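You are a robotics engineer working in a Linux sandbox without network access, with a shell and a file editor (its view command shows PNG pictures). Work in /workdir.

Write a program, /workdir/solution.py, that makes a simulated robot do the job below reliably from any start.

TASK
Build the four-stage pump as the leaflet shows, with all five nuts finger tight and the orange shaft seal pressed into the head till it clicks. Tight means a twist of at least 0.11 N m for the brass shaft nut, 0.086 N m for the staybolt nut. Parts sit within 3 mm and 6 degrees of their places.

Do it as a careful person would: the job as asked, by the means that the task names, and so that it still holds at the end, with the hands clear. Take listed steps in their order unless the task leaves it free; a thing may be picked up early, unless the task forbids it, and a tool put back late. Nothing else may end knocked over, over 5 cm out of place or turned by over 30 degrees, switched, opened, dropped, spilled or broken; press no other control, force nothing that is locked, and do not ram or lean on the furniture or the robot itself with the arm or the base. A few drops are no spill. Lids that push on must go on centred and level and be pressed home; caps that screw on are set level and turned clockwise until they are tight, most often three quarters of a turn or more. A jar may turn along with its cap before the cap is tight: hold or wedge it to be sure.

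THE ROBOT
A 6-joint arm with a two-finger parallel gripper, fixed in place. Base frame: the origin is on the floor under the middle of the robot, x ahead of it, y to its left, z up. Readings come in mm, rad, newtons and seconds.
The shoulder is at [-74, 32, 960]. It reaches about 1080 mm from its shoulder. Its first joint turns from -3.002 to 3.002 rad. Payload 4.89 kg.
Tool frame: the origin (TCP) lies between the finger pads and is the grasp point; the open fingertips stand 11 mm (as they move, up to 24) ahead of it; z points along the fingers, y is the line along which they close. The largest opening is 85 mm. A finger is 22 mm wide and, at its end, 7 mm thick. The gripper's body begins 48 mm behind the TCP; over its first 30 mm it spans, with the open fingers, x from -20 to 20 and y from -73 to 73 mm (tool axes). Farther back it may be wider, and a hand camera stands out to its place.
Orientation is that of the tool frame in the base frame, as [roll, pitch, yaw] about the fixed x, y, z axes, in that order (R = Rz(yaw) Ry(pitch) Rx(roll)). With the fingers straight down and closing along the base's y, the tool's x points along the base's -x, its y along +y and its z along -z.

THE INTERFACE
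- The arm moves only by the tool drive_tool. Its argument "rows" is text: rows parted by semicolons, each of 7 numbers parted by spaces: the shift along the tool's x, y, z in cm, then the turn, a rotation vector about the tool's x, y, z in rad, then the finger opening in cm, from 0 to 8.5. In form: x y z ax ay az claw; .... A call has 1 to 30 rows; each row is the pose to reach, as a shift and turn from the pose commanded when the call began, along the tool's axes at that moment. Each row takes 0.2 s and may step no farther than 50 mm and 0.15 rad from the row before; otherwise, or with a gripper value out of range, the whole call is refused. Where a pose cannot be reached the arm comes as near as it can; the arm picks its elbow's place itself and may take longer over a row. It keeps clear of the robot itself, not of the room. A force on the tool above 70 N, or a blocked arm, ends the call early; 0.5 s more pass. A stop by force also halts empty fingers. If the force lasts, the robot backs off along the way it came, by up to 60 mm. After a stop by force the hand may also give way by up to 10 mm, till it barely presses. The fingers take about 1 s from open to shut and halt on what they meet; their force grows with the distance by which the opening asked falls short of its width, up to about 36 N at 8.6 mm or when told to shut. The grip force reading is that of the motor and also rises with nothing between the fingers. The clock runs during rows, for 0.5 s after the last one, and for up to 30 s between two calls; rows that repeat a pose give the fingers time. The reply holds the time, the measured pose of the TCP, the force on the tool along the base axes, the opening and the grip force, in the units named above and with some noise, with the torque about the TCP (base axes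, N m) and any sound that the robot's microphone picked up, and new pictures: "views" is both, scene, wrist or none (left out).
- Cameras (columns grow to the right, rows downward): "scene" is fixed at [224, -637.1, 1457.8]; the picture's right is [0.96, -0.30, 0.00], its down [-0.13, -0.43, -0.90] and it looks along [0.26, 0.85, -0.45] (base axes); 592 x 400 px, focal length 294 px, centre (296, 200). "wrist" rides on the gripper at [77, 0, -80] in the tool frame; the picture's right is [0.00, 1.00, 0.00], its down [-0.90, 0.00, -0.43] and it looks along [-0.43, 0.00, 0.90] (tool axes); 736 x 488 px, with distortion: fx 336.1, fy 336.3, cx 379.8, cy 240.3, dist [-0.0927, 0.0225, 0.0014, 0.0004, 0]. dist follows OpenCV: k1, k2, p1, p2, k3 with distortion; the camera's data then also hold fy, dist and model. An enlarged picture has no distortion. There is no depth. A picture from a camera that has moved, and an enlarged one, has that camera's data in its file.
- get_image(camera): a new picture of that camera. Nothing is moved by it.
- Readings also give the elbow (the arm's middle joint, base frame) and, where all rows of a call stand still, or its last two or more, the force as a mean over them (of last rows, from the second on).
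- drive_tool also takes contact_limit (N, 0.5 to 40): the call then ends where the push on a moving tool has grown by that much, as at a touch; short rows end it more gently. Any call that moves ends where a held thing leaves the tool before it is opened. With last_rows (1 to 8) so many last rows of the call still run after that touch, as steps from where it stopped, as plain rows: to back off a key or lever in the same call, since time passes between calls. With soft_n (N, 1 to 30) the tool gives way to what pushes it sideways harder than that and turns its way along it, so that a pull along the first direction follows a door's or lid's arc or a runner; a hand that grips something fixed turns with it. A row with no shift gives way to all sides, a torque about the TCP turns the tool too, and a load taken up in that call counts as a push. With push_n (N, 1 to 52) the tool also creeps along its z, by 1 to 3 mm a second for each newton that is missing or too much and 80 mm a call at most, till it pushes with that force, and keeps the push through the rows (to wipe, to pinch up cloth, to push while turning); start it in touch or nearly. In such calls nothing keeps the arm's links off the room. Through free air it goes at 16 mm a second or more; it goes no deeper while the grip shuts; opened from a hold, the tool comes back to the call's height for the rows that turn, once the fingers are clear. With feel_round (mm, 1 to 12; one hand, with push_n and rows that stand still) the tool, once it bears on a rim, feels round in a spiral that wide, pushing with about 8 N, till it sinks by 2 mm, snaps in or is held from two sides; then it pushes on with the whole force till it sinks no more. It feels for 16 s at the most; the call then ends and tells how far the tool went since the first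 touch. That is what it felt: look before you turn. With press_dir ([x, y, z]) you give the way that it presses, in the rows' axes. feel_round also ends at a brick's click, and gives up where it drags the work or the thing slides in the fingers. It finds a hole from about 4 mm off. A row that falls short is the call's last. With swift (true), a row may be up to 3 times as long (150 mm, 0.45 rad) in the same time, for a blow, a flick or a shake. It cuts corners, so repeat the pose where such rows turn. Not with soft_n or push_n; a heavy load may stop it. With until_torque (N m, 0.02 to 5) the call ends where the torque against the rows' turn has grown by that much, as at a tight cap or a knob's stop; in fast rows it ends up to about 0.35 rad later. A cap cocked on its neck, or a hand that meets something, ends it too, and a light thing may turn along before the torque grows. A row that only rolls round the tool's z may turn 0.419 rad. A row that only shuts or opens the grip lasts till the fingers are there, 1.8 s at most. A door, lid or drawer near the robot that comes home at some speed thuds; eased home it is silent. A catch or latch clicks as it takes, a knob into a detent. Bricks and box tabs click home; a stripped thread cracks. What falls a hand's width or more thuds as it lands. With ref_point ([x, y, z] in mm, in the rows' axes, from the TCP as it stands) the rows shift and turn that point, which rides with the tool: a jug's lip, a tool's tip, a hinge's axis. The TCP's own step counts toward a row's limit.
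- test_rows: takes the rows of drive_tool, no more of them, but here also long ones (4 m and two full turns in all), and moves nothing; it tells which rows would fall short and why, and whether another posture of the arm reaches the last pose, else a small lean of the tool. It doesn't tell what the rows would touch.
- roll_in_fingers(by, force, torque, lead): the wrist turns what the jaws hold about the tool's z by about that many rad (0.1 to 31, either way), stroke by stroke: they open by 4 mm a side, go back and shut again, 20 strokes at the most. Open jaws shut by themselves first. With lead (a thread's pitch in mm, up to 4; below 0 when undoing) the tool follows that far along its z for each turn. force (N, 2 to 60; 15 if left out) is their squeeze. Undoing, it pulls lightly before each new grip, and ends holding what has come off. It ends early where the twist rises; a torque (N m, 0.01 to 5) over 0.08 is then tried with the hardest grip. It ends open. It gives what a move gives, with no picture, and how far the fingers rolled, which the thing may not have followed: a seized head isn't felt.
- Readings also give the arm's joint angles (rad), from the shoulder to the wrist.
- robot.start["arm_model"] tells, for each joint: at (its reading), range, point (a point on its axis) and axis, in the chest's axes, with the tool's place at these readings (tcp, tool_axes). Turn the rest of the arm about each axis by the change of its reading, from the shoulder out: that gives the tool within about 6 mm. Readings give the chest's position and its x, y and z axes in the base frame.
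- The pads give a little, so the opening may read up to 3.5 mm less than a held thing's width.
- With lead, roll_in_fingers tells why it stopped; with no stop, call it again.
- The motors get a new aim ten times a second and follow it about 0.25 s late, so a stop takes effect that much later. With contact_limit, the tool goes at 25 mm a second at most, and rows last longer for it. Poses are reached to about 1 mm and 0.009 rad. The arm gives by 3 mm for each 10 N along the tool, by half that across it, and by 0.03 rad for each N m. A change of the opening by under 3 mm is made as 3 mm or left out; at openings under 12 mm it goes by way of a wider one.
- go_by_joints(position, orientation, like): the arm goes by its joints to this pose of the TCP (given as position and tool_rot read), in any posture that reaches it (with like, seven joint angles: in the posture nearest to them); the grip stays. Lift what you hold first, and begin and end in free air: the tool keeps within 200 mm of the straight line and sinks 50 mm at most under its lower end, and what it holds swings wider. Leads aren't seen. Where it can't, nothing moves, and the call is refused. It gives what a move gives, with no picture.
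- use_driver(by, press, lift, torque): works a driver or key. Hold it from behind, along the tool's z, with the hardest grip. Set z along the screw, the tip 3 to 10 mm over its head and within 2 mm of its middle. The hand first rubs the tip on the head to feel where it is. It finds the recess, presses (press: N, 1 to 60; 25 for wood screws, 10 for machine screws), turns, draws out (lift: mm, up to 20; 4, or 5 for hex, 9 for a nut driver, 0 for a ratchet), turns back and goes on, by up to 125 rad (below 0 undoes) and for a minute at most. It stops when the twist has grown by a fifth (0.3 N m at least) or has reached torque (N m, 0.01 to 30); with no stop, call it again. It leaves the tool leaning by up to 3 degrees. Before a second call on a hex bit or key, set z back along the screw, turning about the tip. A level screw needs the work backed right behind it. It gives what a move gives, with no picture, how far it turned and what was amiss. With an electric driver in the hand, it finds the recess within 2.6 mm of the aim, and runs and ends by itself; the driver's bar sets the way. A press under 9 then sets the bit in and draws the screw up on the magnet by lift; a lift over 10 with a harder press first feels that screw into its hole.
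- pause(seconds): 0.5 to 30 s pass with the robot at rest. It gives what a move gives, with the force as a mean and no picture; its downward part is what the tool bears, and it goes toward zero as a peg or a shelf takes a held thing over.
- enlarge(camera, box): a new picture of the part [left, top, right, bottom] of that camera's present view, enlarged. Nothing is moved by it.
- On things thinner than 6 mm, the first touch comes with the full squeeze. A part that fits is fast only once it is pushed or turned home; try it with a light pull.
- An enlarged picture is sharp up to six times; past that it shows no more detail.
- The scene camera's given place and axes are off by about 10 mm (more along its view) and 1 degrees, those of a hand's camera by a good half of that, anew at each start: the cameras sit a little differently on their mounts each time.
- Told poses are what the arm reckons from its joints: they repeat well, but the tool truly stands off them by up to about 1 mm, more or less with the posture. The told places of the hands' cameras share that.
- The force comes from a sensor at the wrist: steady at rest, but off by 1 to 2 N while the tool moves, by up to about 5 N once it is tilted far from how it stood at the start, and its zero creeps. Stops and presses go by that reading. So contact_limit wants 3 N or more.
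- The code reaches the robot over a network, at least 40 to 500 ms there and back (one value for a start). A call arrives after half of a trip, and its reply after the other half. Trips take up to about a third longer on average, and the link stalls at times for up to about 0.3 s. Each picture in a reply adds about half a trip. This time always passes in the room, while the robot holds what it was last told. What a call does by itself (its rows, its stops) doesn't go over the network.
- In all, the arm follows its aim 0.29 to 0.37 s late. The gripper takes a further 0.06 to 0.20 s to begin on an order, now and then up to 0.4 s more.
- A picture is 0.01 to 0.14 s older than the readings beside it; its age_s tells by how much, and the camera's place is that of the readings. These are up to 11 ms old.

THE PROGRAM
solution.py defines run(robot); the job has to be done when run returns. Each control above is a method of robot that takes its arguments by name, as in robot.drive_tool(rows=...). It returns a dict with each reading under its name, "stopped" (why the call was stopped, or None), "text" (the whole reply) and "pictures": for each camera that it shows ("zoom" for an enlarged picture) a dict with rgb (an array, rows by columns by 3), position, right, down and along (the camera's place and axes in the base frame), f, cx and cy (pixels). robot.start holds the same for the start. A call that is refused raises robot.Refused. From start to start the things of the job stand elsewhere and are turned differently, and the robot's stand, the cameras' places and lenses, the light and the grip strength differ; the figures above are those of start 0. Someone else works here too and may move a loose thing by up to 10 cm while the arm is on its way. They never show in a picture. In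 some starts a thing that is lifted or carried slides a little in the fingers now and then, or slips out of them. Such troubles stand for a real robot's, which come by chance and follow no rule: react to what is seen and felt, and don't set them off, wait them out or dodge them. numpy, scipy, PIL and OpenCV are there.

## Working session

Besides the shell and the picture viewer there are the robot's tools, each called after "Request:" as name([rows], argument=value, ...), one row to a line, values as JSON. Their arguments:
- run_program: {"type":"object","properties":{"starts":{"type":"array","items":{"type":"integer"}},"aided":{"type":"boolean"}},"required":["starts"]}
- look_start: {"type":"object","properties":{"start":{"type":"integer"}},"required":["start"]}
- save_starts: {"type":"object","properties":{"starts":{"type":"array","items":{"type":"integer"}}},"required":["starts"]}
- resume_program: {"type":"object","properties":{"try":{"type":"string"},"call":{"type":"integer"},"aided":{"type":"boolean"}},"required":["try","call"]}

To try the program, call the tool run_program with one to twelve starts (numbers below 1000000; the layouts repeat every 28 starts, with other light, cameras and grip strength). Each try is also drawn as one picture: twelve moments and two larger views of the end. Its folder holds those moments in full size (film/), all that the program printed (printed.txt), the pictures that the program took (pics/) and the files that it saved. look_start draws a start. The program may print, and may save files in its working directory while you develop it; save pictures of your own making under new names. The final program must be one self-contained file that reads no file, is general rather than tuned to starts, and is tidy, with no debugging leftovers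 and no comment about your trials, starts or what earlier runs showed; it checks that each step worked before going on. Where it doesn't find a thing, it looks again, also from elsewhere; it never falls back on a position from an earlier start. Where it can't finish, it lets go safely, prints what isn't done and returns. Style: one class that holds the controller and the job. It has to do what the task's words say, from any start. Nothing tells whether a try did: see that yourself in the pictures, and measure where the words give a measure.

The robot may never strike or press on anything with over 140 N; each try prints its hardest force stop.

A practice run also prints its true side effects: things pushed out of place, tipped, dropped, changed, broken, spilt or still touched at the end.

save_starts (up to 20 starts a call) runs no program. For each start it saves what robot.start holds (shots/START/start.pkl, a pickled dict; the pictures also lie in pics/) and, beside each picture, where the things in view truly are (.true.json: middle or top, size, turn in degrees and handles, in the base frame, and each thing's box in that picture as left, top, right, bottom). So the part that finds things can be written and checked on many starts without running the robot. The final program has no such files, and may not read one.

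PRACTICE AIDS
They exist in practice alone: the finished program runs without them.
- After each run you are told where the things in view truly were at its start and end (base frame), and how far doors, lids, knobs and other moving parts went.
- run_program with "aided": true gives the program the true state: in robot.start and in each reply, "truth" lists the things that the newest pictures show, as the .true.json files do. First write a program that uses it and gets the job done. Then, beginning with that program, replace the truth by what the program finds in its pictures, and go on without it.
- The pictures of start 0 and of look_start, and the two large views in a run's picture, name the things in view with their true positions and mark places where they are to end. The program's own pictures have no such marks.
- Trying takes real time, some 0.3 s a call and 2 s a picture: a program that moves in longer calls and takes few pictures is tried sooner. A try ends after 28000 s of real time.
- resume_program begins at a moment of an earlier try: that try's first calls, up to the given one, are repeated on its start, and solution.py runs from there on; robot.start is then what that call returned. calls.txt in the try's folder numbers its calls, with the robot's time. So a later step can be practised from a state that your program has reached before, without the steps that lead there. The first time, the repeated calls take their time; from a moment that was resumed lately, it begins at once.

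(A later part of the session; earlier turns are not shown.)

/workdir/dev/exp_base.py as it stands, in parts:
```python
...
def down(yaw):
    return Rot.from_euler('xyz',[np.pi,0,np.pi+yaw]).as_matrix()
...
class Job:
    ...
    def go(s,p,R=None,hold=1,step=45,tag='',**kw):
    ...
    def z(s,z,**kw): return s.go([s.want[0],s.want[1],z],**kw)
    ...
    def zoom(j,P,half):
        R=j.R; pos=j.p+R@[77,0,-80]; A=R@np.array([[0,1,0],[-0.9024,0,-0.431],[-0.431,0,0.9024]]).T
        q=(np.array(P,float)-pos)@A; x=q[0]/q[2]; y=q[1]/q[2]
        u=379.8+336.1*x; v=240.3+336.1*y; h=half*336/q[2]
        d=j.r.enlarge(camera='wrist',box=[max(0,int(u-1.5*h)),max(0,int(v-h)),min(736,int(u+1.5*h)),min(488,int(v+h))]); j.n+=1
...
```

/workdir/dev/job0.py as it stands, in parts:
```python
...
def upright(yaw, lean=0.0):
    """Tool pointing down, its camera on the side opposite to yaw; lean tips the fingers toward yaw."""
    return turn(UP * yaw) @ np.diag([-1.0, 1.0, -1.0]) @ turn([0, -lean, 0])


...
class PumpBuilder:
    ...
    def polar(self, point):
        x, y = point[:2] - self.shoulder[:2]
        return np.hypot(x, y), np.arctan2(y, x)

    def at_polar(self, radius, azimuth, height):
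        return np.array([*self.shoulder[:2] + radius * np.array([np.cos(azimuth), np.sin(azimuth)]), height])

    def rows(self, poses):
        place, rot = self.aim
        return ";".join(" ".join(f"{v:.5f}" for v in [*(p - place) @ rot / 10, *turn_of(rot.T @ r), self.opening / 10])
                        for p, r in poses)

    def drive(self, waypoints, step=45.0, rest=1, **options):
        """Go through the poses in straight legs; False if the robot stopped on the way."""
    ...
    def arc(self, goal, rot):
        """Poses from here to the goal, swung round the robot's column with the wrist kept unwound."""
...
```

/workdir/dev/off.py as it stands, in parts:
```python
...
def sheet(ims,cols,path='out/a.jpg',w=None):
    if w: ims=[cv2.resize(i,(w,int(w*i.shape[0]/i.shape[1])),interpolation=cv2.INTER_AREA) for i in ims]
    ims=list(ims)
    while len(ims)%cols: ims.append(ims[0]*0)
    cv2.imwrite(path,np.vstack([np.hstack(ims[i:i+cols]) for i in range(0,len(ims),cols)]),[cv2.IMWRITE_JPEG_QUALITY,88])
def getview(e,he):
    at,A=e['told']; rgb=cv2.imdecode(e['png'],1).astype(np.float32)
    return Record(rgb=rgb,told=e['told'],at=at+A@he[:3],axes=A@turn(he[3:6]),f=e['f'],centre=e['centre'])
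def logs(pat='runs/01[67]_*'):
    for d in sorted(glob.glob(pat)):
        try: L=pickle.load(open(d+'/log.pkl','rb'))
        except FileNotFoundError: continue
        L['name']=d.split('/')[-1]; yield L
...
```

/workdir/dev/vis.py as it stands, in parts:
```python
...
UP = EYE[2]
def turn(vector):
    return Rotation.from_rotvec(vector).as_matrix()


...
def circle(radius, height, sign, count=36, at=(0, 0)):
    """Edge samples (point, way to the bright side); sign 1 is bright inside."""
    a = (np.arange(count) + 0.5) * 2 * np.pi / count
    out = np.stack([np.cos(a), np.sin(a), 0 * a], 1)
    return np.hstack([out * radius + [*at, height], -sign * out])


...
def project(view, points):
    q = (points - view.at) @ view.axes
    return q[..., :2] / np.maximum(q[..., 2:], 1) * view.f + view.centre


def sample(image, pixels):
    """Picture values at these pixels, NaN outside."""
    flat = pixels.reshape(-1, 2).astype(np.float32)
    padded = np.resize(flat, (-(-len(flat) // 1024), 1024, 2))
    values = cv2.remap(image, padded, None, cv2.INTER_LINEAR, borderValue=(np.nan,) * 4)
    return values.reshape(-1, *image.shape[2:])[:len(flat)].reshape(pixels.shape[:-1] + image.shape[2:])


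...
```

View /workdir/start0/pics/000_scene.png

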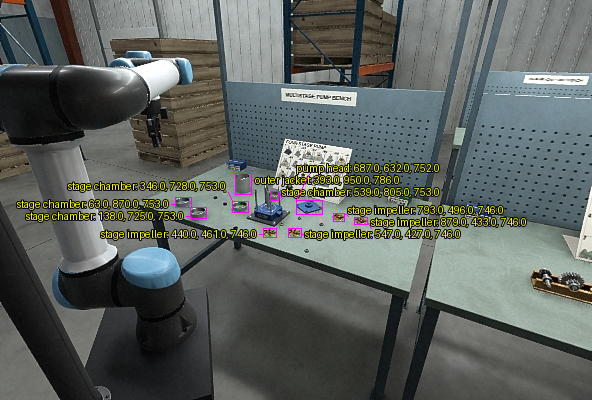

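View /workdir/start0/pics/000_wrist.png

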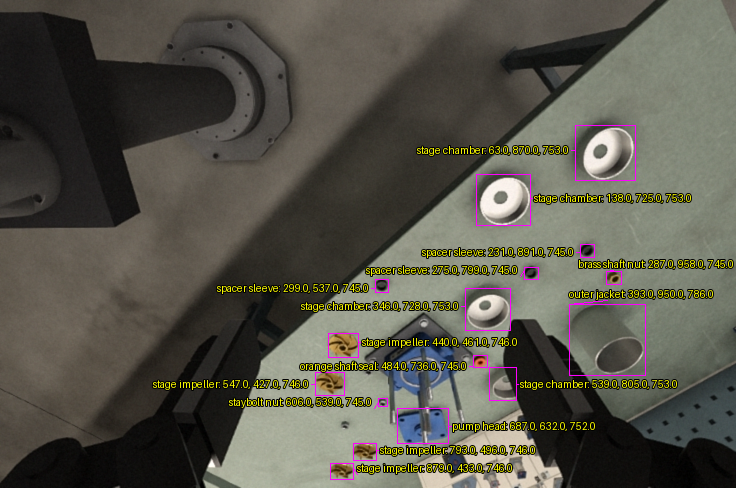

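```bash
cd /workdir; for r in 008 009 010 011 012 013 014 015; do echo "== $r"; sed -n '/^B=np.array/,$p' runs/${r}_start7/solution.py | tail -n +2; done; ls runs/008_start7/pics runs/009_start7/pics runs/011_start7/pics runs/014_start7/pics | grep -v json | tr '\n' ' '
```

```text
== 008
def run(robot):
    j=Job(robot)
    # touch shaft tip with palm, base top with fingers
    j.go([*B,980],down(BY)); j.z(880); j.z(840,contact_limit=5,tag='palm'); j.z(980)
    j.pick((370,-118),0,76,757,85)
    j.go([*B,960],down(BY),views='wrist'); j.z(930); j.z(866,contact_limit=5,tag='ins',views='wrist'); j.grip(85,views='wrist'); j.z(980); j.zoom([*B,830],70)
    j.pick((279,-326),np.radians(39-90+60),58,740.7,72)
    j.go([*B,950],down(BY),views='wrist'); j.z(925); j.z(866,contact_limit=5,tag='ins',views='wrist'); j.grip(64,views='wrist'); j.z(980); j.zoom([*B,830],70)
    j.pick((303,-494),0,21,743,40)
    j.go([*B,950],down(BY),views='wrist'); j.z(925); j.z(866,contact_limit=5,tag='ins',views='wrist'); j.grip(30,views='wrist'); j.z(980); j.zoom([*B,830],70)
== 009
def run(robot):
    j=Job(robot)
    j.cR=down(BY); j.cp=np.array([*B,980.])
    def ins(zend,wopen,z0=930,lim=12):
        j.go([*B,960],down(BY)); j.z(z0); j.z(zend,contact_limit=lim,tag='ins')
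        j.go(j.cp,hold=3,tag='rest'); j.grip(wopen); j.z(980); j.zoom([*B,850],60)
    j.pick((548,-112),0,76,757,85); ins(865,85)
    j.pick((387,-551),np.radians(-43+30),58,740.7,72); ins(865,64)
    j.pick((279,-120),0,21,743,40); ins(865,30)
    j.pick((502,-241),0,76,757,85); ins(865,85)
    j.pick((296,-231),np.radians(151-150),58,740.7,72); ins(865,64)
    j.pick((533,-328),0,21,743,40); ins(865,30)
    j.pick((618,-370),0,76,757,85); ins(865,85)
    j.pick((487,-696),np.radians(-16+30),58,740.7,72); ins(865,64,lim=5)
== 010
def run(robot):
    j=Job(robot)
    j.go([330,-190,950],down(0))
    def test(poses):
        rows=[]
        for p,R in poses:
            dp=j.cR.T@(np.array(p,float)-j.cp); rv=Rot.from_matrix(j.cR.T@R).as_rotvec()
            rows.append('%.3f %.3f %.3f %.5f %.5f %.5f 4'%(*(dp/10),*rv))
        d=robot.test_rows(rows=';'.join(rows)); print('   ',d['text'].replace('\n',' | ')[:600], [k for k in d if k not in('text',)][:5])
    for yaw in [-150,-120,-90,-60,-30,0,30,60,90,120,150,179]:
        print('near',yaw); R=down(np.radians(yaw)); test([([279,-120,900],R),([279,-120,767],R)])
    for r in [900,920,930,960,1020]:
      for t in [0,0.2,0.4,0.6]:
        a=-0.8; P=np.array([60+r*np.cos(a),r*np.sin(a),767]); R=down(a)@Rot.from_rotvec([0,-t,0]).as_matrix()
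        print('far',r,t,R[:,2].round(2)); test([(P+[0,0,60],R),(P,R)])
== 011
def run(robot):
    j=Job(robot)
    j.cR=down(BY); j.cp=np.array([*B,980.])
    def ins(zend,wopen,z0=930,lim=12):
        j.go([*B,960],down(BY)); j.z(z0); j.z(zend,contact_limit=lim,tag='ins')
        j.grip(wopen); j.z(980)
    a=np.arctan2(-120,219); t=-0.3; R=down(a)@Rot.from_rotvec([0,-t,0]).as_matrix()
    P=np.array([279,-120,741+11*np.sin(abs(t))])-R[:,2]*tip(21)
    j.claw=4; j.go([P[0],P[1],980],R); j.z(P[2]+30); j.z(P[2],contact_limit=5,tag='tilt',views='wrist'); j.grip(0); j.z(P[2]+80,views='wrist')
    Q=P+[150,-60,0]; j.go(Q+[0,0,80]); j.z(Q[2]+15); j.z(Q[2]-3,contact_limit=4,tag='set'); j.grip(40); j.z(900,views='wrist')
    j.pick((429,-180),0,21,743,40); ins(865,30)
    j.pick((502,-241),0,76,757,85); ins(865,85)
    j.pick((296,-231),np.radians(151-150),58,740.7,72); ins(865,64)
    j.pick((533,-328),0,21,743,40); ins(865,30)
    j.pick((618,-370),0,76,757,85); ins(865,85)
    j.pick((487,-696),np.radians(-16+30),58,740.7,72); ins(865,64,lim=8)
    j.zoom([*B,870],40)
    j.pick((610,54),np.radians(-88+60),19,743,40)
    j.go([*B,960],down(BY)); j.zoom(j.p+[0,0,-20],25); j.z(940); j.z(880,contact_limit=5,tag='nut',views='wrist')
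    for k in range(3):
        d=j.take(robot.roll_in_fingers(by=20,lead=1.75,torque=0.16)); j.say(d,'roll'); print(d['text'])
        robot.get_image(camera='wrist')
== 012
def run(robot):
    j=Job(robot)
    def ins(zend,wopen,z0=930,lim=12):
        j.go([*B,960],down(BY)); j.z(z0); j.z(zend,contact_limit=lim,tag='ins')
        j.grip(wopen); j.z(980)
    j.pick((503,-245),0,76,757,85); ins(865,85)
    j.pick((296,-231),np.radians(151-150),58,740.7,72); ins(865,64)
    j.pick((533,-328),0,21,743,40); ins(865,30)
    j.pick((618,-370),0,76,757,85); ins(865,85)
    j.pick((487,-696),np.radians(-16+30),58,740.7,72); ins(865,64,lim=8)
    j.zoom([*B,870],40)
    j.pick((610,54),np.radians(-88+60),19,742,40)
    j.go([*B,960],down(BY)); j.zoom(j.p+[0,0,-20],25); j.z(940); j.z(880,contact_limit=8,tag='nut',views='wrist')
    for k in range(4):
        t=time.time()
        d=j.take(robot.roll_in_fingers(by=31,lead=1.75,torque=0.16)); j.say(d,'roll'); print(time.time()-t)
        robot.get_image(camera='wrist')
        if d['stopped']: break
== 013
def run(robot):
    j=Job(robot)
    def ins(zend,wopen,z0=930,lim=12):
        j.go([*B,975],down(BY),views='wrist'); j.z(z0); j.z(zend,contact_limit=lim,tag='ins')
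        j.grip(wopen); j.z(980)
    j.pick((619,-380),0,76,747,85); ins(865,85)
    j.pick((487,-696),np.radians(-16+30),58,740.7,72); ins(865,64,lim=8)
    j.zoom([*B,870],40)
    j.pick((610,54),np.radians(-88+60),19,742,40)
    j.go([*B,960],down(BY)); j.zoom(j.p+[0,0,-20],25); j.z(940); j.z(880,contact_limit=8,tag='nut',views='wrist')
    for k in range(4):
        t=time.time()
        d=j.take(robot.roll_in_fingers(by=31,lead=1.75,torque=0.16)); j.say(d,'roll'); print(time.time()-t)
        robot.get_image(camera='wrist')
        if d['stopped']: break
== 014
def run(robot):
    j=Job(robot)
    def ins(zend,wopen,z0=930,lim=12):
        j.go([*B,975],down(BY),views='wrist'); j.z(z0); j.z(zend,contact_limit=lim,tag='ins')
        j.grip(wopen); j.z(980)
    j.pick((617,-345),0,76,747,85); ins(865,85)
    j.pick((487,-696),np.radians(-16+30),58,740.7,72); ins(865,64,lim=8)
    j.zoom([*B,870],40)
    j.pick((610,54),np.radians(-88+60),19,742,40)
    j.go([*B,960],down(BY)); j.zoom(j.p+[0,0,-20],25); j.z(940); j.z(880,contact_limit=8,tag='nut',views='wrist')
    for k in range(4):
        t=time.time()
        d=j.take(robot.roll_in_fingers(by=31,lead=1.75,torque=0.16)); j.say(d,'roll'); print(time.time()-t)
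        robot.get_image(camera='wrist')
        if d['stopped']: break
== 015
def run(robot):
    j=Job(robot)
    j.z(980); j.go([*B,980],down(BY)); j.zoom([*B,870],40)
    j.z(1070); j.claw=2.4; j.go([475,10+41.8,1070],down(0)); j.z(831+24.5+10); j.z(831-16+24.5,contact_limit=5,tag='pick'); j.grip(0,views='wrist'); j.z(j.cp[2]+20,step=10); j.z(1030,step=30,views='wrist')
    j.go([B[0],B[1]+41.8,1030],down(0),step=30,views='wrist'); j.z(1000); j.z(880,contact_limit=8,tag='ins',views='wrist'); j.grip(10); j.z(980); j.go([*B,980],down(BY)); j.zoom([*B,870],60)
    j.pick((553,-543),np.radians(52-90),34,754,56)
    j.go([*B,975],down(BY),views='wrist'); j.zoom(j.p+[0,0,-20],60); j.z(950); j.z(890,contact_limit=12,tag='ins',views='wrist'); j.grip(50); j.z(980); j.zoom([*B,890],60)
    j.pick((336,-647),np.radians(3),17,742,36)
    N=B+[-40,-40]
    j.go([*N,960],down(0)); j.zoom(j.p+[0,0,-20],25); j.z(930); j.z(900,contact_limit=6,tag='nut',views='wrist')
    for k in range(4):
        d=j.take(robot.roll_in_fingers(by=31,lead=1.5,torque=0.14)); j.say(d,'roll')
        if d['stopped'] or 'stopped' in d['text']: break
    j.cp=j.p.copy(); j.cR=j.wR=j.R; j.claw=d['gripper_width']/10; j.z(980); j.go([*B,980],down(BY)); j.zoom([*B,890],60)
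    j.pick((256,-486),0,24,744,42)
    j.go([*B,960],down(BY)); j.zoom(j.p+[0,0,-20],25); j.z(940); j.z(900,contact_limit=6,tag='seal',views='wrist')
    j.z(900,contact_limit=30,tag='seal'); j.zoom([*B,895],30)
    j.grip(36); j.z(980); j.zoom([*B,890],40)
runs/008_start7/pics: 000_scene.png 000_wrist.png 015_wrist.png 018_wrist.png 020_wrist.png 022_zoom.png 033_wrist.png 035_wrist.png 037_wrist.png 039_zoom.png 050_wrist.png 052_wrist.png 054_wrist.png 056_zoom.png  runs/009_start7/pics: 075_zoom.png 092_zoom.png 109_zoom.png 126_zoom.png 142_zoom.png 158_zoom.png 174_zoom.png 190_zoom.png  runs/011_start7/pics: 097_wrist.png 099_wrist.png 105_wrist.png 190_zoom.png 200_zoom.png 202_wrist.png 205_wrist.png 208_wrist.png 210_wrist.png  runs/014_start7/pics: 199_wrist.png 213_wrist.png 218_zoom.png 228_zoom.png 230_wrist.png 233_wrist.png 236_wrist.png 238_wrist.png 
```

```bash
cd /workdir; cat dev/mont.py; cat runs/015_start7/printed.txt | cut -c1-260 | tail -50
```

```text
import sys,cv2,numpy as np,os
out=sys.argv[1]; cols=int(sys.argv[2]); w=int(sys.argv[3]); fs=sys.argv[4:]
ims=[]
h=int(w*488/736)
for f in fs:
    i=cv2.imread(f); i=cv2.resize(i,(w,h),interpolation=cv2.INTER_AREA if i.shape[1]>w else cv2.INTER_CUBIC)
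    cv2.putText(i,os.path.basename(f)[:-4],(4,16),0,0.5,(0,255,255),1); ims.append(i)
while len(ims)%cols: ims.append(ims[0]*0)
cv2.imwrite(out,np.vstack([np.hstack(ims[i:i+cols]) for i in range(0,len(ims),cols)]),[cv2.IMWRITE_JPEG_QUALITY,90])
7 pick 548.8 [474.4  51.5 839.3] err [-0.6 -0.3 -0.2] F [0.0, -0.1, 0.0] T [-0.01, 0.02, 0.01] w 23.9 0.1 
8 grip 551.1 [475.2  51.6 839.8] err [ 0.2 -0.2  0.4] F [-1.09, 0.15, 0.72] T [-0.02, -0.13, -0.02] w 3.6 40.6 
9  553.1 [474.8  52.2 859.9] err [-0.2  0.4  0.3] F [-0.5, -0.2, -5.4] T [0.2, -0.05, -0.01] w 3.6 40.4 
10  555.5 [ 474.9   52.  1029.3] err [-0.1  0.2 -0.7] F [-0.4, 0.5, -5.2] T [0.09, -0.03, -0.02] w 3.6 40.8 
11  559.7 [ 414.9 -359.3 1030.5] err [-0.7 -0.5  0.5] F [-0.2, 0.2, -4.9] T [0.17, 0.02, -0.01] w 3.6 40.1 
12  561.3 [ 415.1 -358.5 1000.5] err [-0.5  0.3  0.5] F [-0.7, -0.3, -4.3] T [0.23, -0.08, 0.02] w 3.6 40.0 
13 ins 566.7 [ 415.4 -359.1  899.4] err [-0.2 -0.3 19.4] F [0.0, 0.3, -2.3] T [0.1, 0.05, 0.01] w 3.6 40.3 stopped in row 3: the force on the tool changed by as much as was asked; the commanded pose now lies on the row's line, as far along as the tool got
14 grip 568.9 [ 415.4 -359.1  899.5] err [-0.2 -0.3  0.1] F [-0.62, -0.26, 0.61] T [0.0, -0.07, 0.0] w 9.9 0.0 
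15  570.5 [ 415.4 -358.1  979.7] err [-0.2  0.7 -0.3] F [-0.9, 0.0, -0.6] T [-0.03, -0.11, 0.0] w 9.9 0.0 
16  571.9 [ 415.1 -400.2  980.4] err [-0.5  0.4  0.4] F [-0.5, 0.3, -0.7] T [-0.05, -0.03, -0.01] w 9.9 0.0 
18  573.9 [ 416.6 -400.9  980.3] err [ 1.  -0.3  0.1] F [-0.3, 0.5, -0.1] T [-0.07, -0.01, 0.02] w 9.9 0.1 
19  576.1 [ 552.4 -543.3  979.7] err [-0.6 -0.3 -0.3] F [-0.6, 0.6, -0.2] T [-0.1, -0.05, -0.01] w 56.4 0.0 
20  578.1 [ 552.7 -542.9  807.7] err [-0.3  0.1 -0. ] F [-0.6, -0.1, -0.2] T [0.02, -0.06, -0.01] w 56.4 0.0 
21 pick 580.5 [ 552.5 -543.1  777.7] err [-0.5 -0.1 -0. ] F [-0.6, 0.6, 0.2] T [-0.08, -0.06, 0.01] w 56.4 0.1 
22 grip 582.8 [ 552.5 -543.1  777.7] err [-0.5 -0.1 -0. ] F [-0.75, 0.68, 0.32] T [-0.05, -0.11, 0.01] w 40.0 42.5 
23  584.5 [ 553.4 -543.7  798.2] err [ 0.4 -0.7  0.5] F [-0.7, -0.2, -3.1] T [0.02, -0.07, 0.0] w 40.0 42.6 
24  586.8 [ 553.  -543.1  979.9] err [ 0.  -0.1 -0.1] F [-0.1, 0.1, -3.2] T [-0.03, 0.04, -0.01] w 40.0 42.9 
25  589.0 [ 415.9 -400.9  975.5] err [ 0.3 -0.3  0.5] F [-0.8, -0.2, -3.5] T [0.02, -0.1, 0.01] w 40.0 42.7 
27  591.2 [ 415.3 -400.4  950.5] err [-0.3  0.2  0.5] F [-0.4, 0.1, -3.1] T [-0.03, -0.04, 0.0] w 40.0 42.1 
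28 ins 594.3 [ 415.6 -401.1  909.8] err [ 0.  -0.5 19.8] F [-1.2, 0.5, -2.4] T [-0.06, -0.18, 0.03] w 40.0 42.8 stopped in row 2: the force on the tool changed by as much as was asked; the commanded pose now lies on the row's line, as far along as the tool got
29 grip 596.5 [ 415.4 -399.9  909.7] err [-0.2  0.7 -0.1] F [-1.1, 0.32, -0.4] T [-0.07, -0.14, -0.01] w 50.4 0.0 
30  598.1 [ 415.6 -400.5  979.9] err [ 0.   0.1 -0.1] F [-0.4, 0.1, -0.9] T [-0.02, -0.03, 0.0] w 50.4 0.0 
32  600.2 [ 415.6 -400.6  979.8] err [ 0.   0.  -0.2] F [-0.4, -0.3, -1.3] T [0.03, -0.02, -0.01] w 50.4 0.1 
33  602.6 [ 335.8 -647.6  978.7] err [-0.2 -0.6 -1.3] F [0.0, 0.9, -0.2] T [-0.13, 0.05, -0.01] w 36.4 0.0 
34  604.8 [ 336.7 -646.8  796.9] err [0.7 0.2 0. ] F [0.1, -0.5, 0.1] T [0.05, 0.08, 0.01] w 36.4 0.0 
35 pick 607.2 [ 336.5 -646.   766.4] err [ 0.5  1.  -0.5] F [-0.4, -0.2, 0.3] T [0.01, -0.02, -0.01] w 36.4 0.0 
36 grip 608.8 [ 335.5 -647.7  766.7] err [-0.5 -0.7  0.1] F [-0.38, 0.22, -0.09] T [-0.03, -0.03, -0.02] w 16.9 43.7 
37  610.7 [ 336.4 -647.3  787. ] err [ 0.4 -0.3  0.3] F [-0.5, 0.5, -0.7] T [-0.09, -0.06, -0.03] w 16.9 43.5 
38  612.9 [ 335.3 -646.8  980.2] err [-0.7  0.2  0.2] F [0.1, -0.2, -0.6] T [0.01, 0.04, -0.01] w 16.9 43.4 
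39  615.2 [ 375.3 -440.3  960.3] err [-0.3  0.3  0.3] F [-0.9, 0.0, -1.0] T [-0.01, -0.1, -0.03] w 16.9 43.8 
41  617.2 [ 374.9 -440.7  930.3] err [-0.7 -0.1  0.3] F [-0.5, 0.3, -0.2] T [-0.07, -0.05, 0.01] w 16.9 43.9 
42 nut 618.9 [ 375.3 -440.4  918.8] err [-0.3  0.2 18.8] F [-0.3, 0.1, 0.1] T [0.02, -0.02, 0.02] w 16.9 44.2 stopped in row 1: the force on the tool changed by as much as was asked; the commanded pose now lies on the row's line, as far along as the tool got
42 roll 684.3 [ 375.4 -440.3  916. ] err [-0.2  0.3 16. ] F [-0.16, 0.16, -0.05] T [-0.08, 0.07, 0.01] w 26.0 0.0 fingers rolled: 19.548 | strokes: 7
42 roll 746.7 [ 374.6 -439.7  913. ] err [-1.   0.9 13. ] F [-0.35, 0.17, -0.74] T [-0.09, -0.07, 0.01] w 26.0 0.0 fingers rolled: 15.708 | strokes: 6
42 roll 769.7 [ 374.6 -439.9  913.3] err [-1.   0.7 13.3] F [-0.43, 0.39, -0.6] T [-0.03, -0.08, -0.03] w 26.0 0.0 fingers rolled: 0.506 | strokes: 2 | stopped: the twist at the wrist rose to the torque asked for
43  771.3 [ 375.4 -440.4  980.1] err [-0.2  0.2  0.1] F [-0.8, 0.2, -1.2] T [-0.05, -0.06, -0.01] w 26.0 0.1 
44  773.3 [ 416.1 -400.6  979.6] err [ 0.5  0.  -0.4] F [-0.2, 0.1, -0.4] T [-0.03, -0.01, 0.0] w 26.0 0.1 
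46  775.3 [ 416.  -400.6  979.5] err [ 0.4  0.  -0.5] F [-0.8, -0.2, -0.8] T [0.02, -0.08, 0.0] w 26.0 0.1 
47  777.5 [ 255.5 -486.2  980.3] err [-0.5 -0.2  0.3] F [0.0, -0.1, -0.5] T [-0.01, 0.03, 0.0] w 42.1 0.1 
48  779.7 [ 256.2 -485.9  798.1] err [ 0.2  0.1 -0.4] F [-0.8, 0.2, -0.2] T [-0.06, -0.09, 0.02] w 42.1 0.1 
49 pick 782.2 [ 256.2 -485.7  768.9] err [0.2 0.3 0.4] F [-0.5, 0.2, -0.1] T [-0.04, -0.04, 0.01] w 42.1 0.1 
50 grip 784.4 [ 256.2 -485.6  768.9] err [0.2 0.4 0.2] F [-0.35, 0.37, 0.13] T [-0.08, -0.01, 0.03] w 23.9 44.1 
51  786.2 [ 256.2 -486.   788.6] err [ 0.2  0.  -0.2] F [0.0, 0.2, -0.3] T [-0.04, 0.01, -0.01] w 23.9 44.4 
52  788.4 [ 256.1 -485.8  979.8] err [ 0.1  0.2 -0.2] F [-0.7, 0.4, -1.4] T [-0.06, -0.07, -0.02] w 23.9 43.8 
53  790.6 [ 415.8 -400.9  959.7] err [ 0.2 -0.3 -0.3] F [-1.1, -0.2, -0.4] T [0.0, -0.15, -0.02] w 23.9 43.6 
55  792.7 [ 415.5 -400.   940.1] err [-0.1  0.6  0.1] F [-0.7, -0.3, 0.0] T [0.05, -0.07, 0.02] w 23.9 44.0 
56 seal 794.6 [ 415.3 -400.6  926.5] err [-0.3  0.  26.5] F [-1.2, 0.2, 0.1] T [-0.04, -0.04, 0.0] w 23.9 43.6 stopped in row 1: the force on the tool changed by as much as was asked; the commanded pose now lies on the row's line, as far along as the tool got
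57 seal 796.8 [ 415.1 -400.5  923.1] err [-0.5  0.1 23.1] F [-1.1, 1.1, 4.4] T [-0.06, 0.0, -0.02] w 23.9 43.8 stopped in row 1: the force on the tool changed by as much as was asked; the commanded pose now lies on the row's line, as far along as the tool got
59 grip 799.6 [ 416.3 -400.5  921.2] err [ 0.7  0.1 -1.9] F [-0.59, 0.48, -0.88] T [-0.06, -0.05, 0.0] w 35.6 0.1 
60  801.2 [ 415.2 -400.7  979.4] err [-0.4 -0.1 -0.6] F [-0.3, 0.3, -0.8] T [-0.06, -0.03, -0.03] w 35.6 0.0 
```

```bash
cd /workdir; P=runs; python3 dev/mont.py out/a.jpg 4 480 $P/008_start7/pics/015_wrist.png $P/008_start7/pics/018_wrist.png $P/008_start7/pics/022_zoom.png $P/008_start7/pics/033_wrist.png $P/008_start7/pics/035_wrist.png $P/008_start7/pics/039_zoom.png $P/008_start7/pics/050_wrist.png $P/008_start7/pics/056_zoom.png $P/014_start7/pics/218_zoom.png $P/014_start7/pics/228_zoom.png $P/015_start7/pics/243_zoom.png $P/015_start7/pics/251_wrist.png $P/015_start7/pics/258_zoom.png $P/015_start7/pics/267_zoom.png $P/015_start7/pics/273_zoom.png $P/015_start7/pics/282_zoom.png $P/015_start7/pics/292_zoom.png $P/015_start7/pics/302_zoom.png $P/015_start7/pics/306_zoom.png $P/015_start7/pics/309_zoom.png
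```

```text
(no output)
```

View /workdir/out/a.jpg

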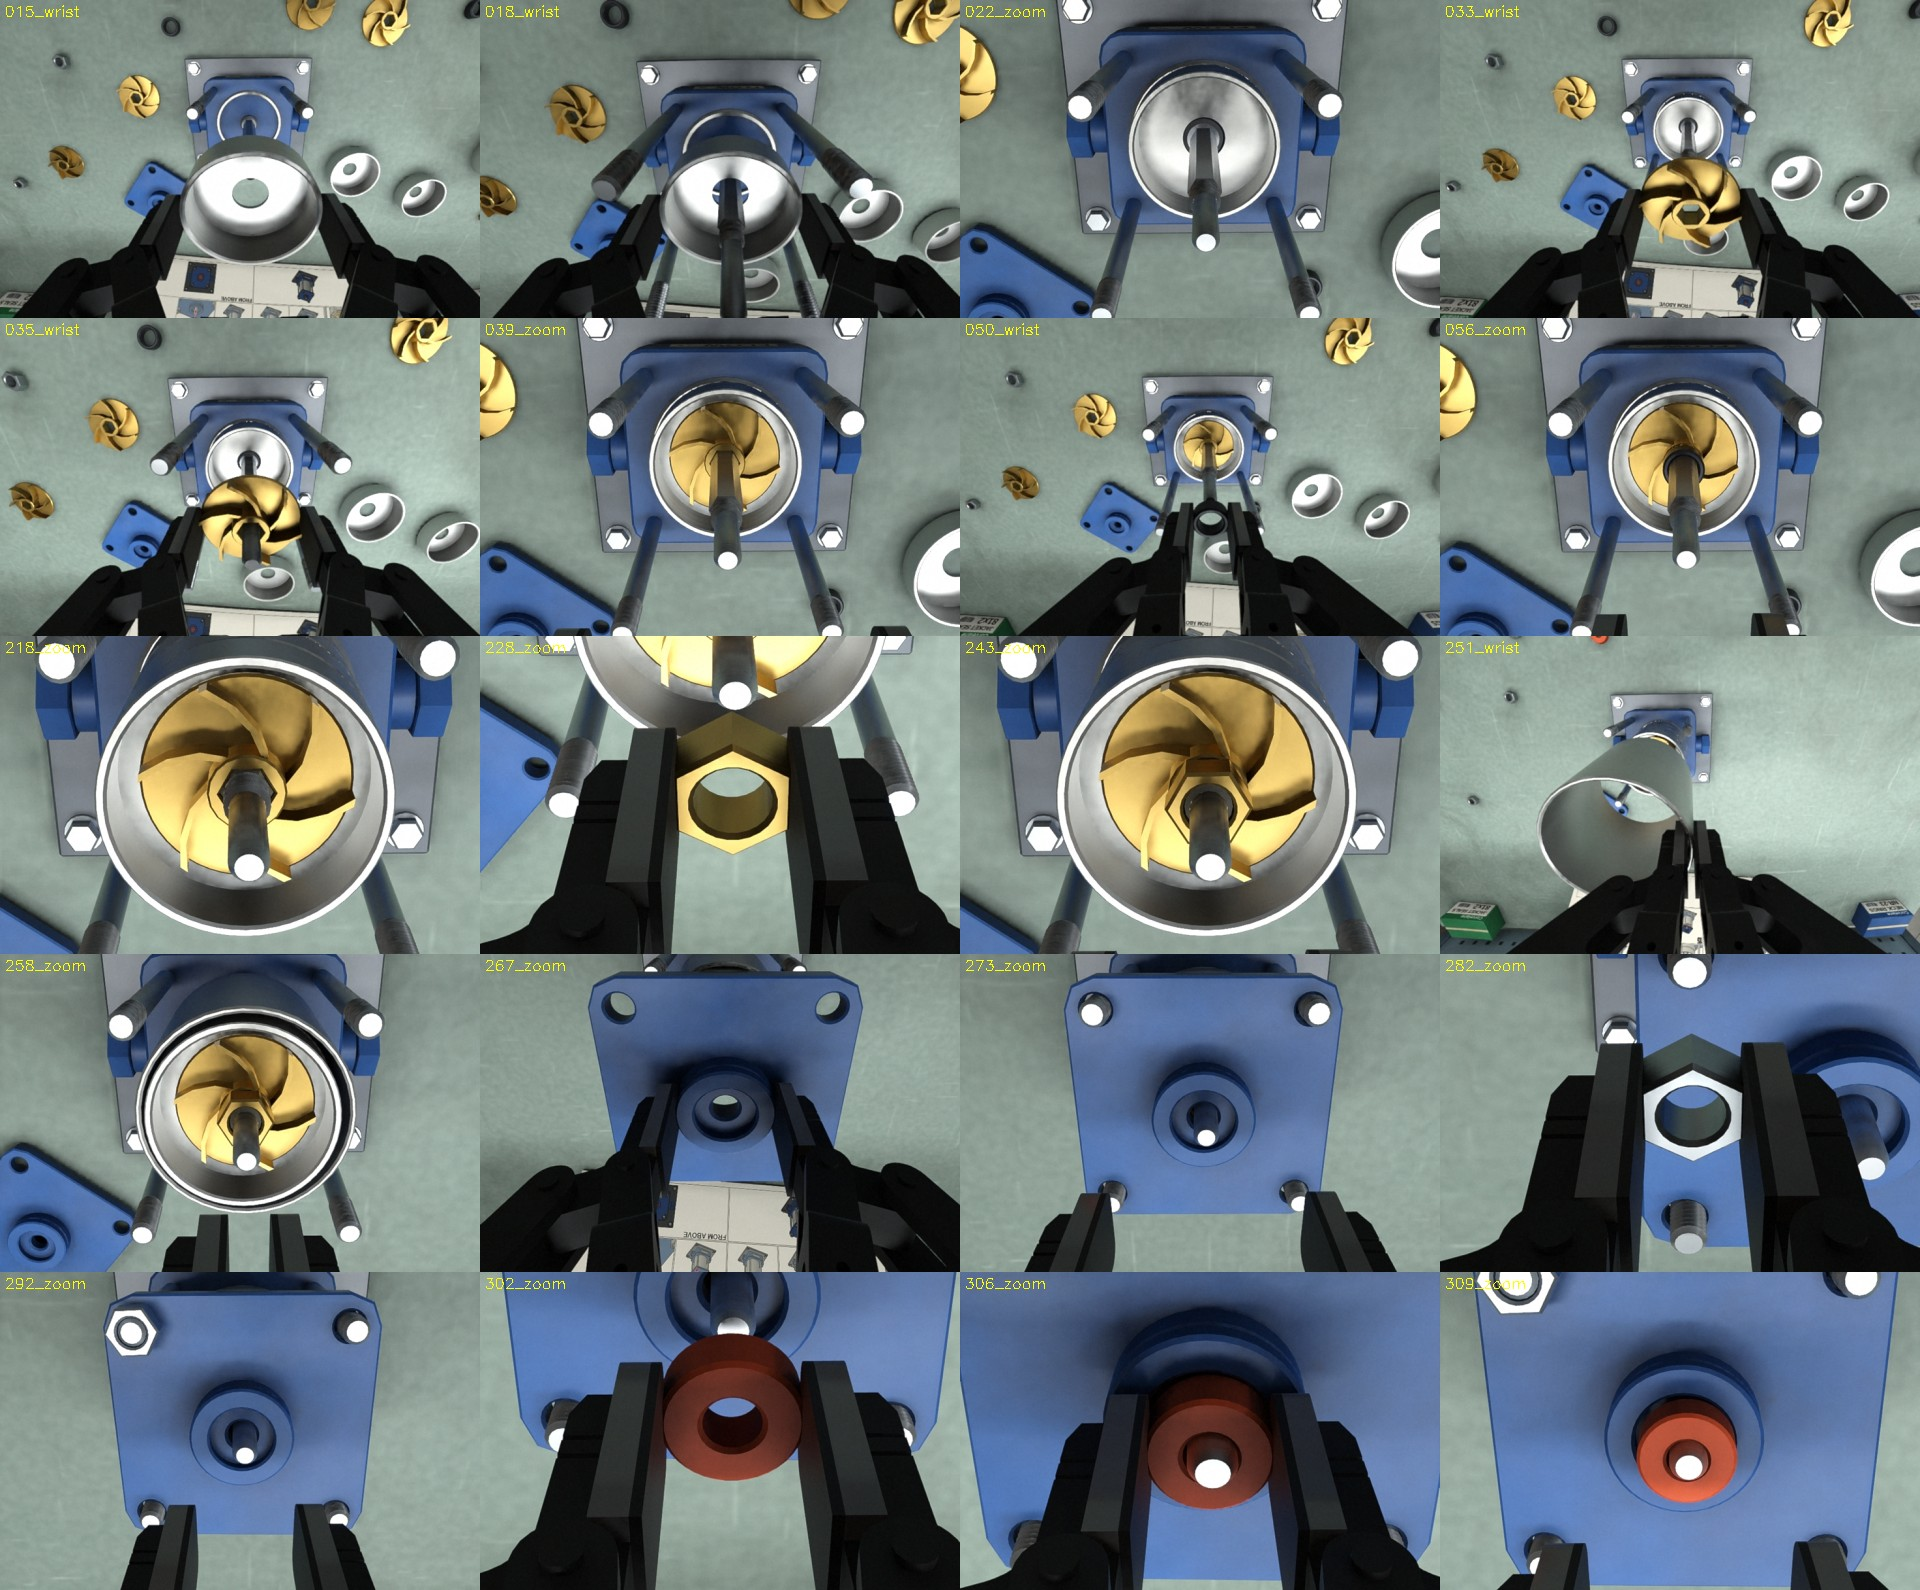

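```bash
cd /workdir; tail -14 runs/015_start7/calls.txt | cut -c1-200; cat > dev/e16.py <<'EOF'
def run(robot):
    j=Job(robot)
    j.cR=j.wR=down(BY)
    j.claw=1.25; j.go([*B,960],down(BY)); j.z(940); j.z(915,contact_limit=5,tag='touch',views='wrist')
    j.zoom([*B,900],30)
    for f in (10,20,30,40):
        j.go(j.cp,hold=5,push_n=f,tag='push%d'%f); print(j.d['text'][-200:] if 'heard' in j.d['text'] else '')
    j.z(980); j.claw=4; j.go([*B,960]); j.zoom([*B,890],30)
EOF
cat dev/exp_base.py dev/e16.py > solution.py
```

```text
240 779.7 s drive_tool
241 782.2 s drive_tool
242 784.4 s drive_tool
243 786.2 s drive_tool
244 788.4 s drive_tool
245 790.6 s drive_tool
246 791.1 s enlarge
247 792.7 s drive_tool
248 794.6 s drive_tool
249 796.8 s drive_tool
250 797.2 s enlarge
251 799.6 s drive_tool
252 801.2 s drive_tool
253 801.6 s enlarge
```

Request:
resume_program(try="015_start7", call=252)

```text
start 7: the program ran to its end; ended at 819 s after 11 calls; force stops 0; side effects: none; picture: runs/018_start7/film.png
truly, at the start (base frame, mm): stage chamber middle [618.0, -370.0, 753.0], turned 173.0 degrees; stage impeller middle [279.0, -326.0, 746.0], turned 159.0 degrees; spacer sleeve middle [303.0, -494.0, 745.0], turned 157.0 degrees; stage chamber middle [548.0, -112.0, 753.0], turned -109.0 degrees; stage impeller middle [387.0, -551.0, 746.0], turned -43.0 degrees; spacer sleeve middle [279.0, -120.0, 745.0], turned 2.0 degrees; stage chamber middle [502.0, -241.0, 753.0], turned 13.0 degrees; stage impeller middle [296.0, -231.0, 746.0], turned 151.0 degrees; spacer sleeve middle [533.0, -328.0, 745.0], turned -99.0 degrees; stage chamber middle [370.0, -118.0, 753.0], turned -72.0 degrees; stage impeller middle [487.0, -696.0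, 746.0], turned -16.0 degrees; outer jacket middle [475.0, 10.0, 786.0], turned 173.0 degrees; pump head middle [553.0, -543.0, 752.0], turned 52.0 degrees; brass shaft nut middle [610.0, 54.0, 745.0], turned -88.0 degrees; orange shaft seal middle [256.0, -486.0, 745.0], turned -177.0 degrees; staybolt nut middle [524.0, -796.0, 745.0], turned 35.0 degrees
truly, at the end (base frame, mm): outer jacket middle [415.0, -400.0, 829.0], turned 173.0 degrees; pump head middle [415.0, -401.0, 885.0], turned 90.0 degrees; orange shaft seal middle [415.0, -401.0, 898.0], turned -175.0 degrees; staybolt nut middle [524.0, -796.0, 745.0], turned 35.0 degrees; staybolt nut middle [338.0, -794.0, 745.0], turned 16.0 degrees; staybolt nut middle [246.0, -614.0, 745.0], turned -82.0 degrees; staybolt nut middle [375.0, -440.0, 889.0], turned 92.0 degrees; leaflet middle [804.0, -402.0, 873.0], turned -97.0 degrees
1  802.6 [ 415.4 -400.8  959.6] err [-0.2 -0.2 -0.4] F [-0.4, 0.7, -0.2] T [-0.11, -0.01, 0.03] w 12.7 0.2 
2  804.0 [ 415.5 -401.   939.9] err [-0.1 -0.4 -0.1] F [-0.4, 0.3, 0.1] T [-0.06, -0.04, 0.01] w 12.7 0.0 
3 touch 805.7 [ 415.6 -401.3  931.5] err [ 0.  -0.7 16.5] F [-0.2, 0.5, 0.1] T [-0.14, -0.04, 0.0] w 12.7 0.1 stopped in row 1: the force on the tool changed by as much as was asked; the commanded pose now lies on the row's line, as far along as the tool got
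5 push10 808.8 [ 415.7 -401.2  931. ] err [ 0.1  0.1 -0.5] F [-1.03, 0.05, 8.68] T [0.05, -0.07, 0.01] w 12.7 0.5 

6 push20 811.0 [ 415.3 -401.3  927.5] err [-0.4 -0.1 -3.5] F [-1.44, -0.18, 16.1] T [0.09, -0.02, 0.05] w 12.7 0.2 heard: snap
9, -73.1, 1376.0]
joints allow a turn about the tool's z of: [4.014, -1.92]
chest position: [-0.0, 0.1, 959.9]
chest axes: [[1.0, 0.0, 0.0003], [0.0, 1.0, -0.0002], [-0.0003, 0.0002, 1.0]]
heard: snap
7 push30 813.2 [ 415.4 -401.4  927.2] err [ 0.1 -0.1 -0.3] F [-2.13, 1.3, 27.79] T [0.3, 0.05, 0.05] w 12.7 0.1 

8 push40 815.4 [ 415.4 -401.5  927.1] err [ 0.  -0.1 -0.1] F [-3.06, 3.27, 38.34] T [0.33, 0.06, 0.01] w 13.3 1.8 

9  817.0 [ 415.4 -400.4  962.2] err [  0.    1.  -17.8] F [-0.3, -0.1, -0.5] T [0.0, -0.01, -0.01] w 12.7 0.1 
10  818.4 [ 415.5 -400.5  960.4] err [-0.1  0.1  0.4] F [-1.0, 0.0, -0.3] T [-0.01, -0.14, -0.02] w 39.5 0.1
```

```bash
cd /workdir; for r in 011 012 013; do echo == $r; tail -9 runs/${r}_start7/printed.txt | cut -c1-250; done; cat > dev/t8.py <<'EOF'
from mod import *
ims=[]
for L in logs():
    P=L['pump'].copy(); P[2]-=0.9; R=turn(UP*(L['yaw']-np.pi/2))
    xs=np.arange(-650,650,2.); ys=np.arange(450,-300,-2.)
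    X,Y=np.meshgrid(xs,ys); G=np.stack([X,Y,0*X],-1)@R.T+P
    out=np.zeros(X.shape+(3,)); best=np.full(X.shape,1e9)
    for e in L['log']:
        if e['tag']!='wide': continue
        v=getview(e,L['he']); im=sample(v.rgb,project(v,G)); d=np.abs((G-v.at-350*v.axes[:,2])@R[:,0]); d[np.isnan(im[...,0])]=2e9
        m=d<best; out[m]=im[m]; best[m]=d[m]
    im=out[...,::-1].astype(np.uint8).copy(); cv2.putText(im,L['name'],(4,16),0,0.5,(0,255,255),1)
    b=(np.array([60,0,0])-P)@R
    cv2.circle(im,(int((b[0]+650)/2),int((450-b[1])/2)),450,(0,255,0),1)
    ims.append(im)
sheet(ims[:12],3)
EOF
python3 dev/t8.py
```

```text
== 011
gripper_width: 9.1
gripper_force: 43.9
joint angles: [-1.1, 0.227, 0.0, 1.969, 2.213, 1.567, -0.565]
elbow: [109.9, -82.1, 1374.1]
chest position: [0.2, -0.1, 959.9]
chest axes: [[1.0, 0.0, 0.0], [0.0, 1.0, 0.0], [0.0, 0.0, 1.0]]
fingers rolled: 0.0
strokes: 0
stopped: the grip shut on nothing
== 012
  File "solution.py", line 51, in run
    j.pick((618,-370),0,76,757,85); ins(865,85)
    ~~~~~~^^^^^^^^^^^^^^^^^^^^^^^^
  File "solution.py", line 41, in pick
    s.grip(wclose); s.z(s.cp[2]+20,step=10); s.z(980); assert s.d['gripper_width']>w-4 and s.d['gripper_force']>10
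                                                              ^^^^^^^^^^^^^^^^^^^^^^^^^^^^^^^^^^^^^^^^^^^^^^^^^^^^
AssertionError
== 013
  File "solution.py", line 48, in run
    j.pick((619,-380),0,76,747,85); ins(865,85)
    ~~~~~~^^^^^^^^^^^^^^^^^^^^^^^^
  File "solution.py", line 41, in pick
    s.grip(wclose); s.z(s.cp[2]+20,step=10); s.z(980); assert s.d['gripper_width']>w-4 and s.d['gripper_force']>10
                                                              ^^^^^^^^^^^^^^^^^^^^^^^^^^^^^^^^^^^^^^^^^^^^^^^^^^^^
AssertionError
```

View /workdir/out/a.jpg

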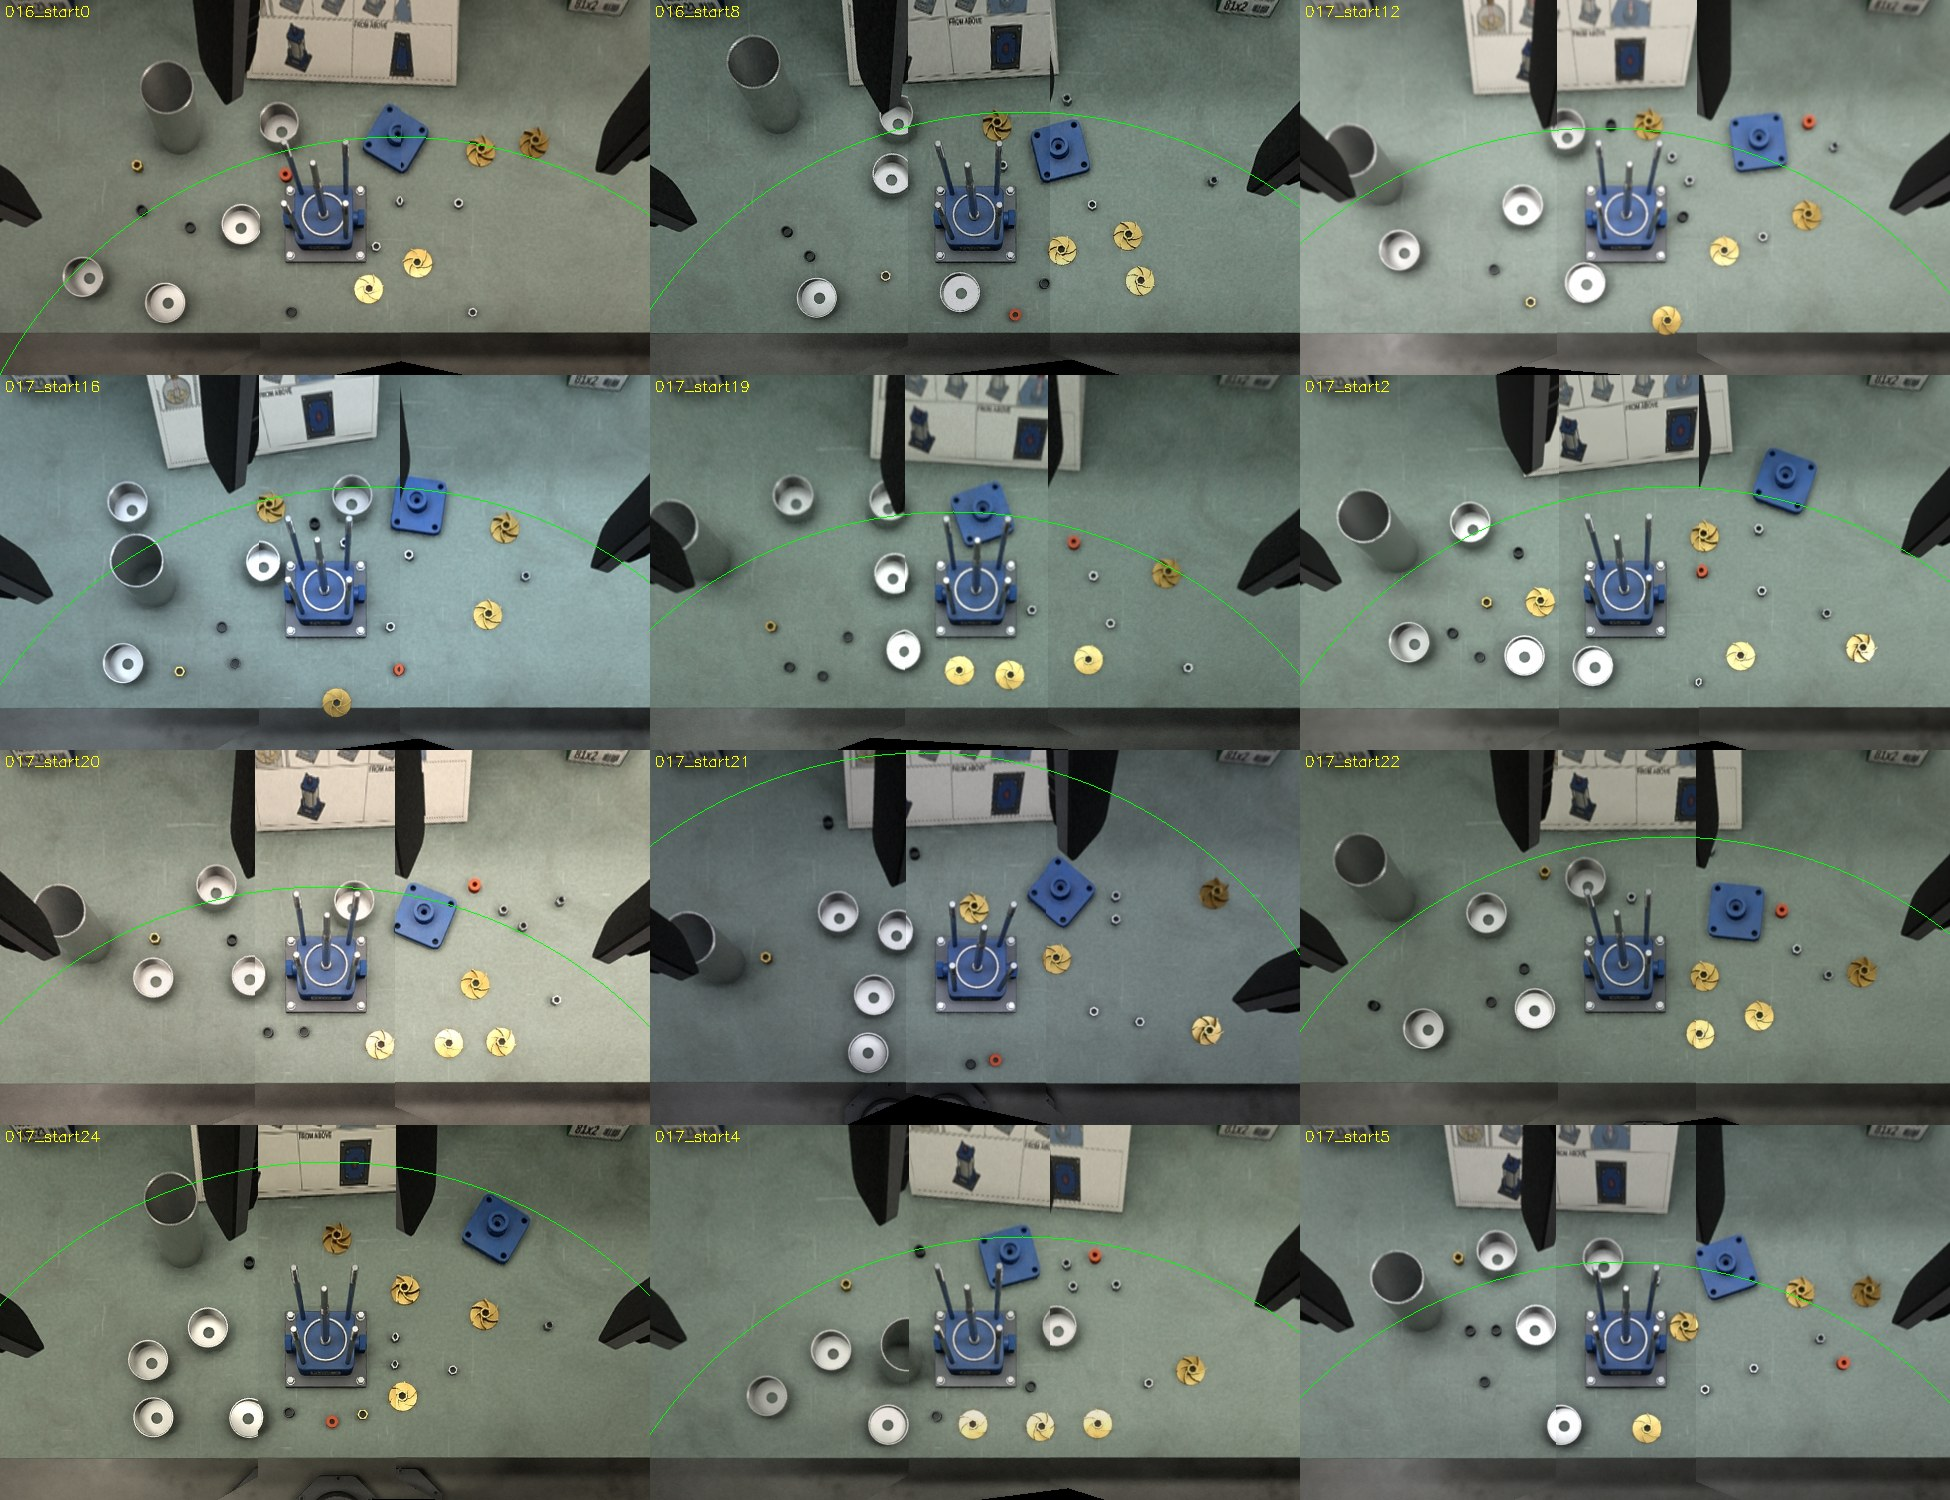

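```bash
cd /workdir; cat > dev/e17.py <<'EOF'
def run(robot):
    j=PumpBuilder(robot); import pickle; out=[]
    sc=robot.start['pictures']['scene']; A=np.array([sc['right'],sc['down'],sc['along']]).T; at=np.array(sc['position'])
    goal=np.array([520,350,1150.]); d=goal-at; a=np.arctan2(d[1],d[0])
    for yaw,w in ((a,85),(a,28),(a-np.pi/2,28),(a-np.pi/2,85)):
        j.opening=w; j.drive(j.arc(goal,upright(yaw))[1:],rest=6)
        q=(goal+[0,0,100]-at)@A; u=q[:2]/q[2]*sc['f']+[sc['cx'],sc['cy']]
        p=robot.enlarge(camera='scene',box=[int(u[0]-72),int(u[1]-48),int(u[0]+72),int(u[1]+48)])['pictures']['zoom']
        out.append((p,j.position,j.rot,w))
    print(robot.start['arm_model'])
    for yaw in (2.2,2.4,2.6,2.75,-2.4,-2.6,-2.8,-3.0):
        az=j.polar(j.position)[1]; p=j.at_polar(800,az,770)
        print(yaw,robot.test_rows(rows=j.rows([(p+100*UP,upright(az+yaw/2)),(p,upright(az+yaw))]))['text'][:200].replace('\n','|'))
    pickle.dump(out,open('hand.pkl','wb'))
EOF
cat dev/vis.py dev/job0.py dev/e17.py > solution.py
```

```text
(no output)
```

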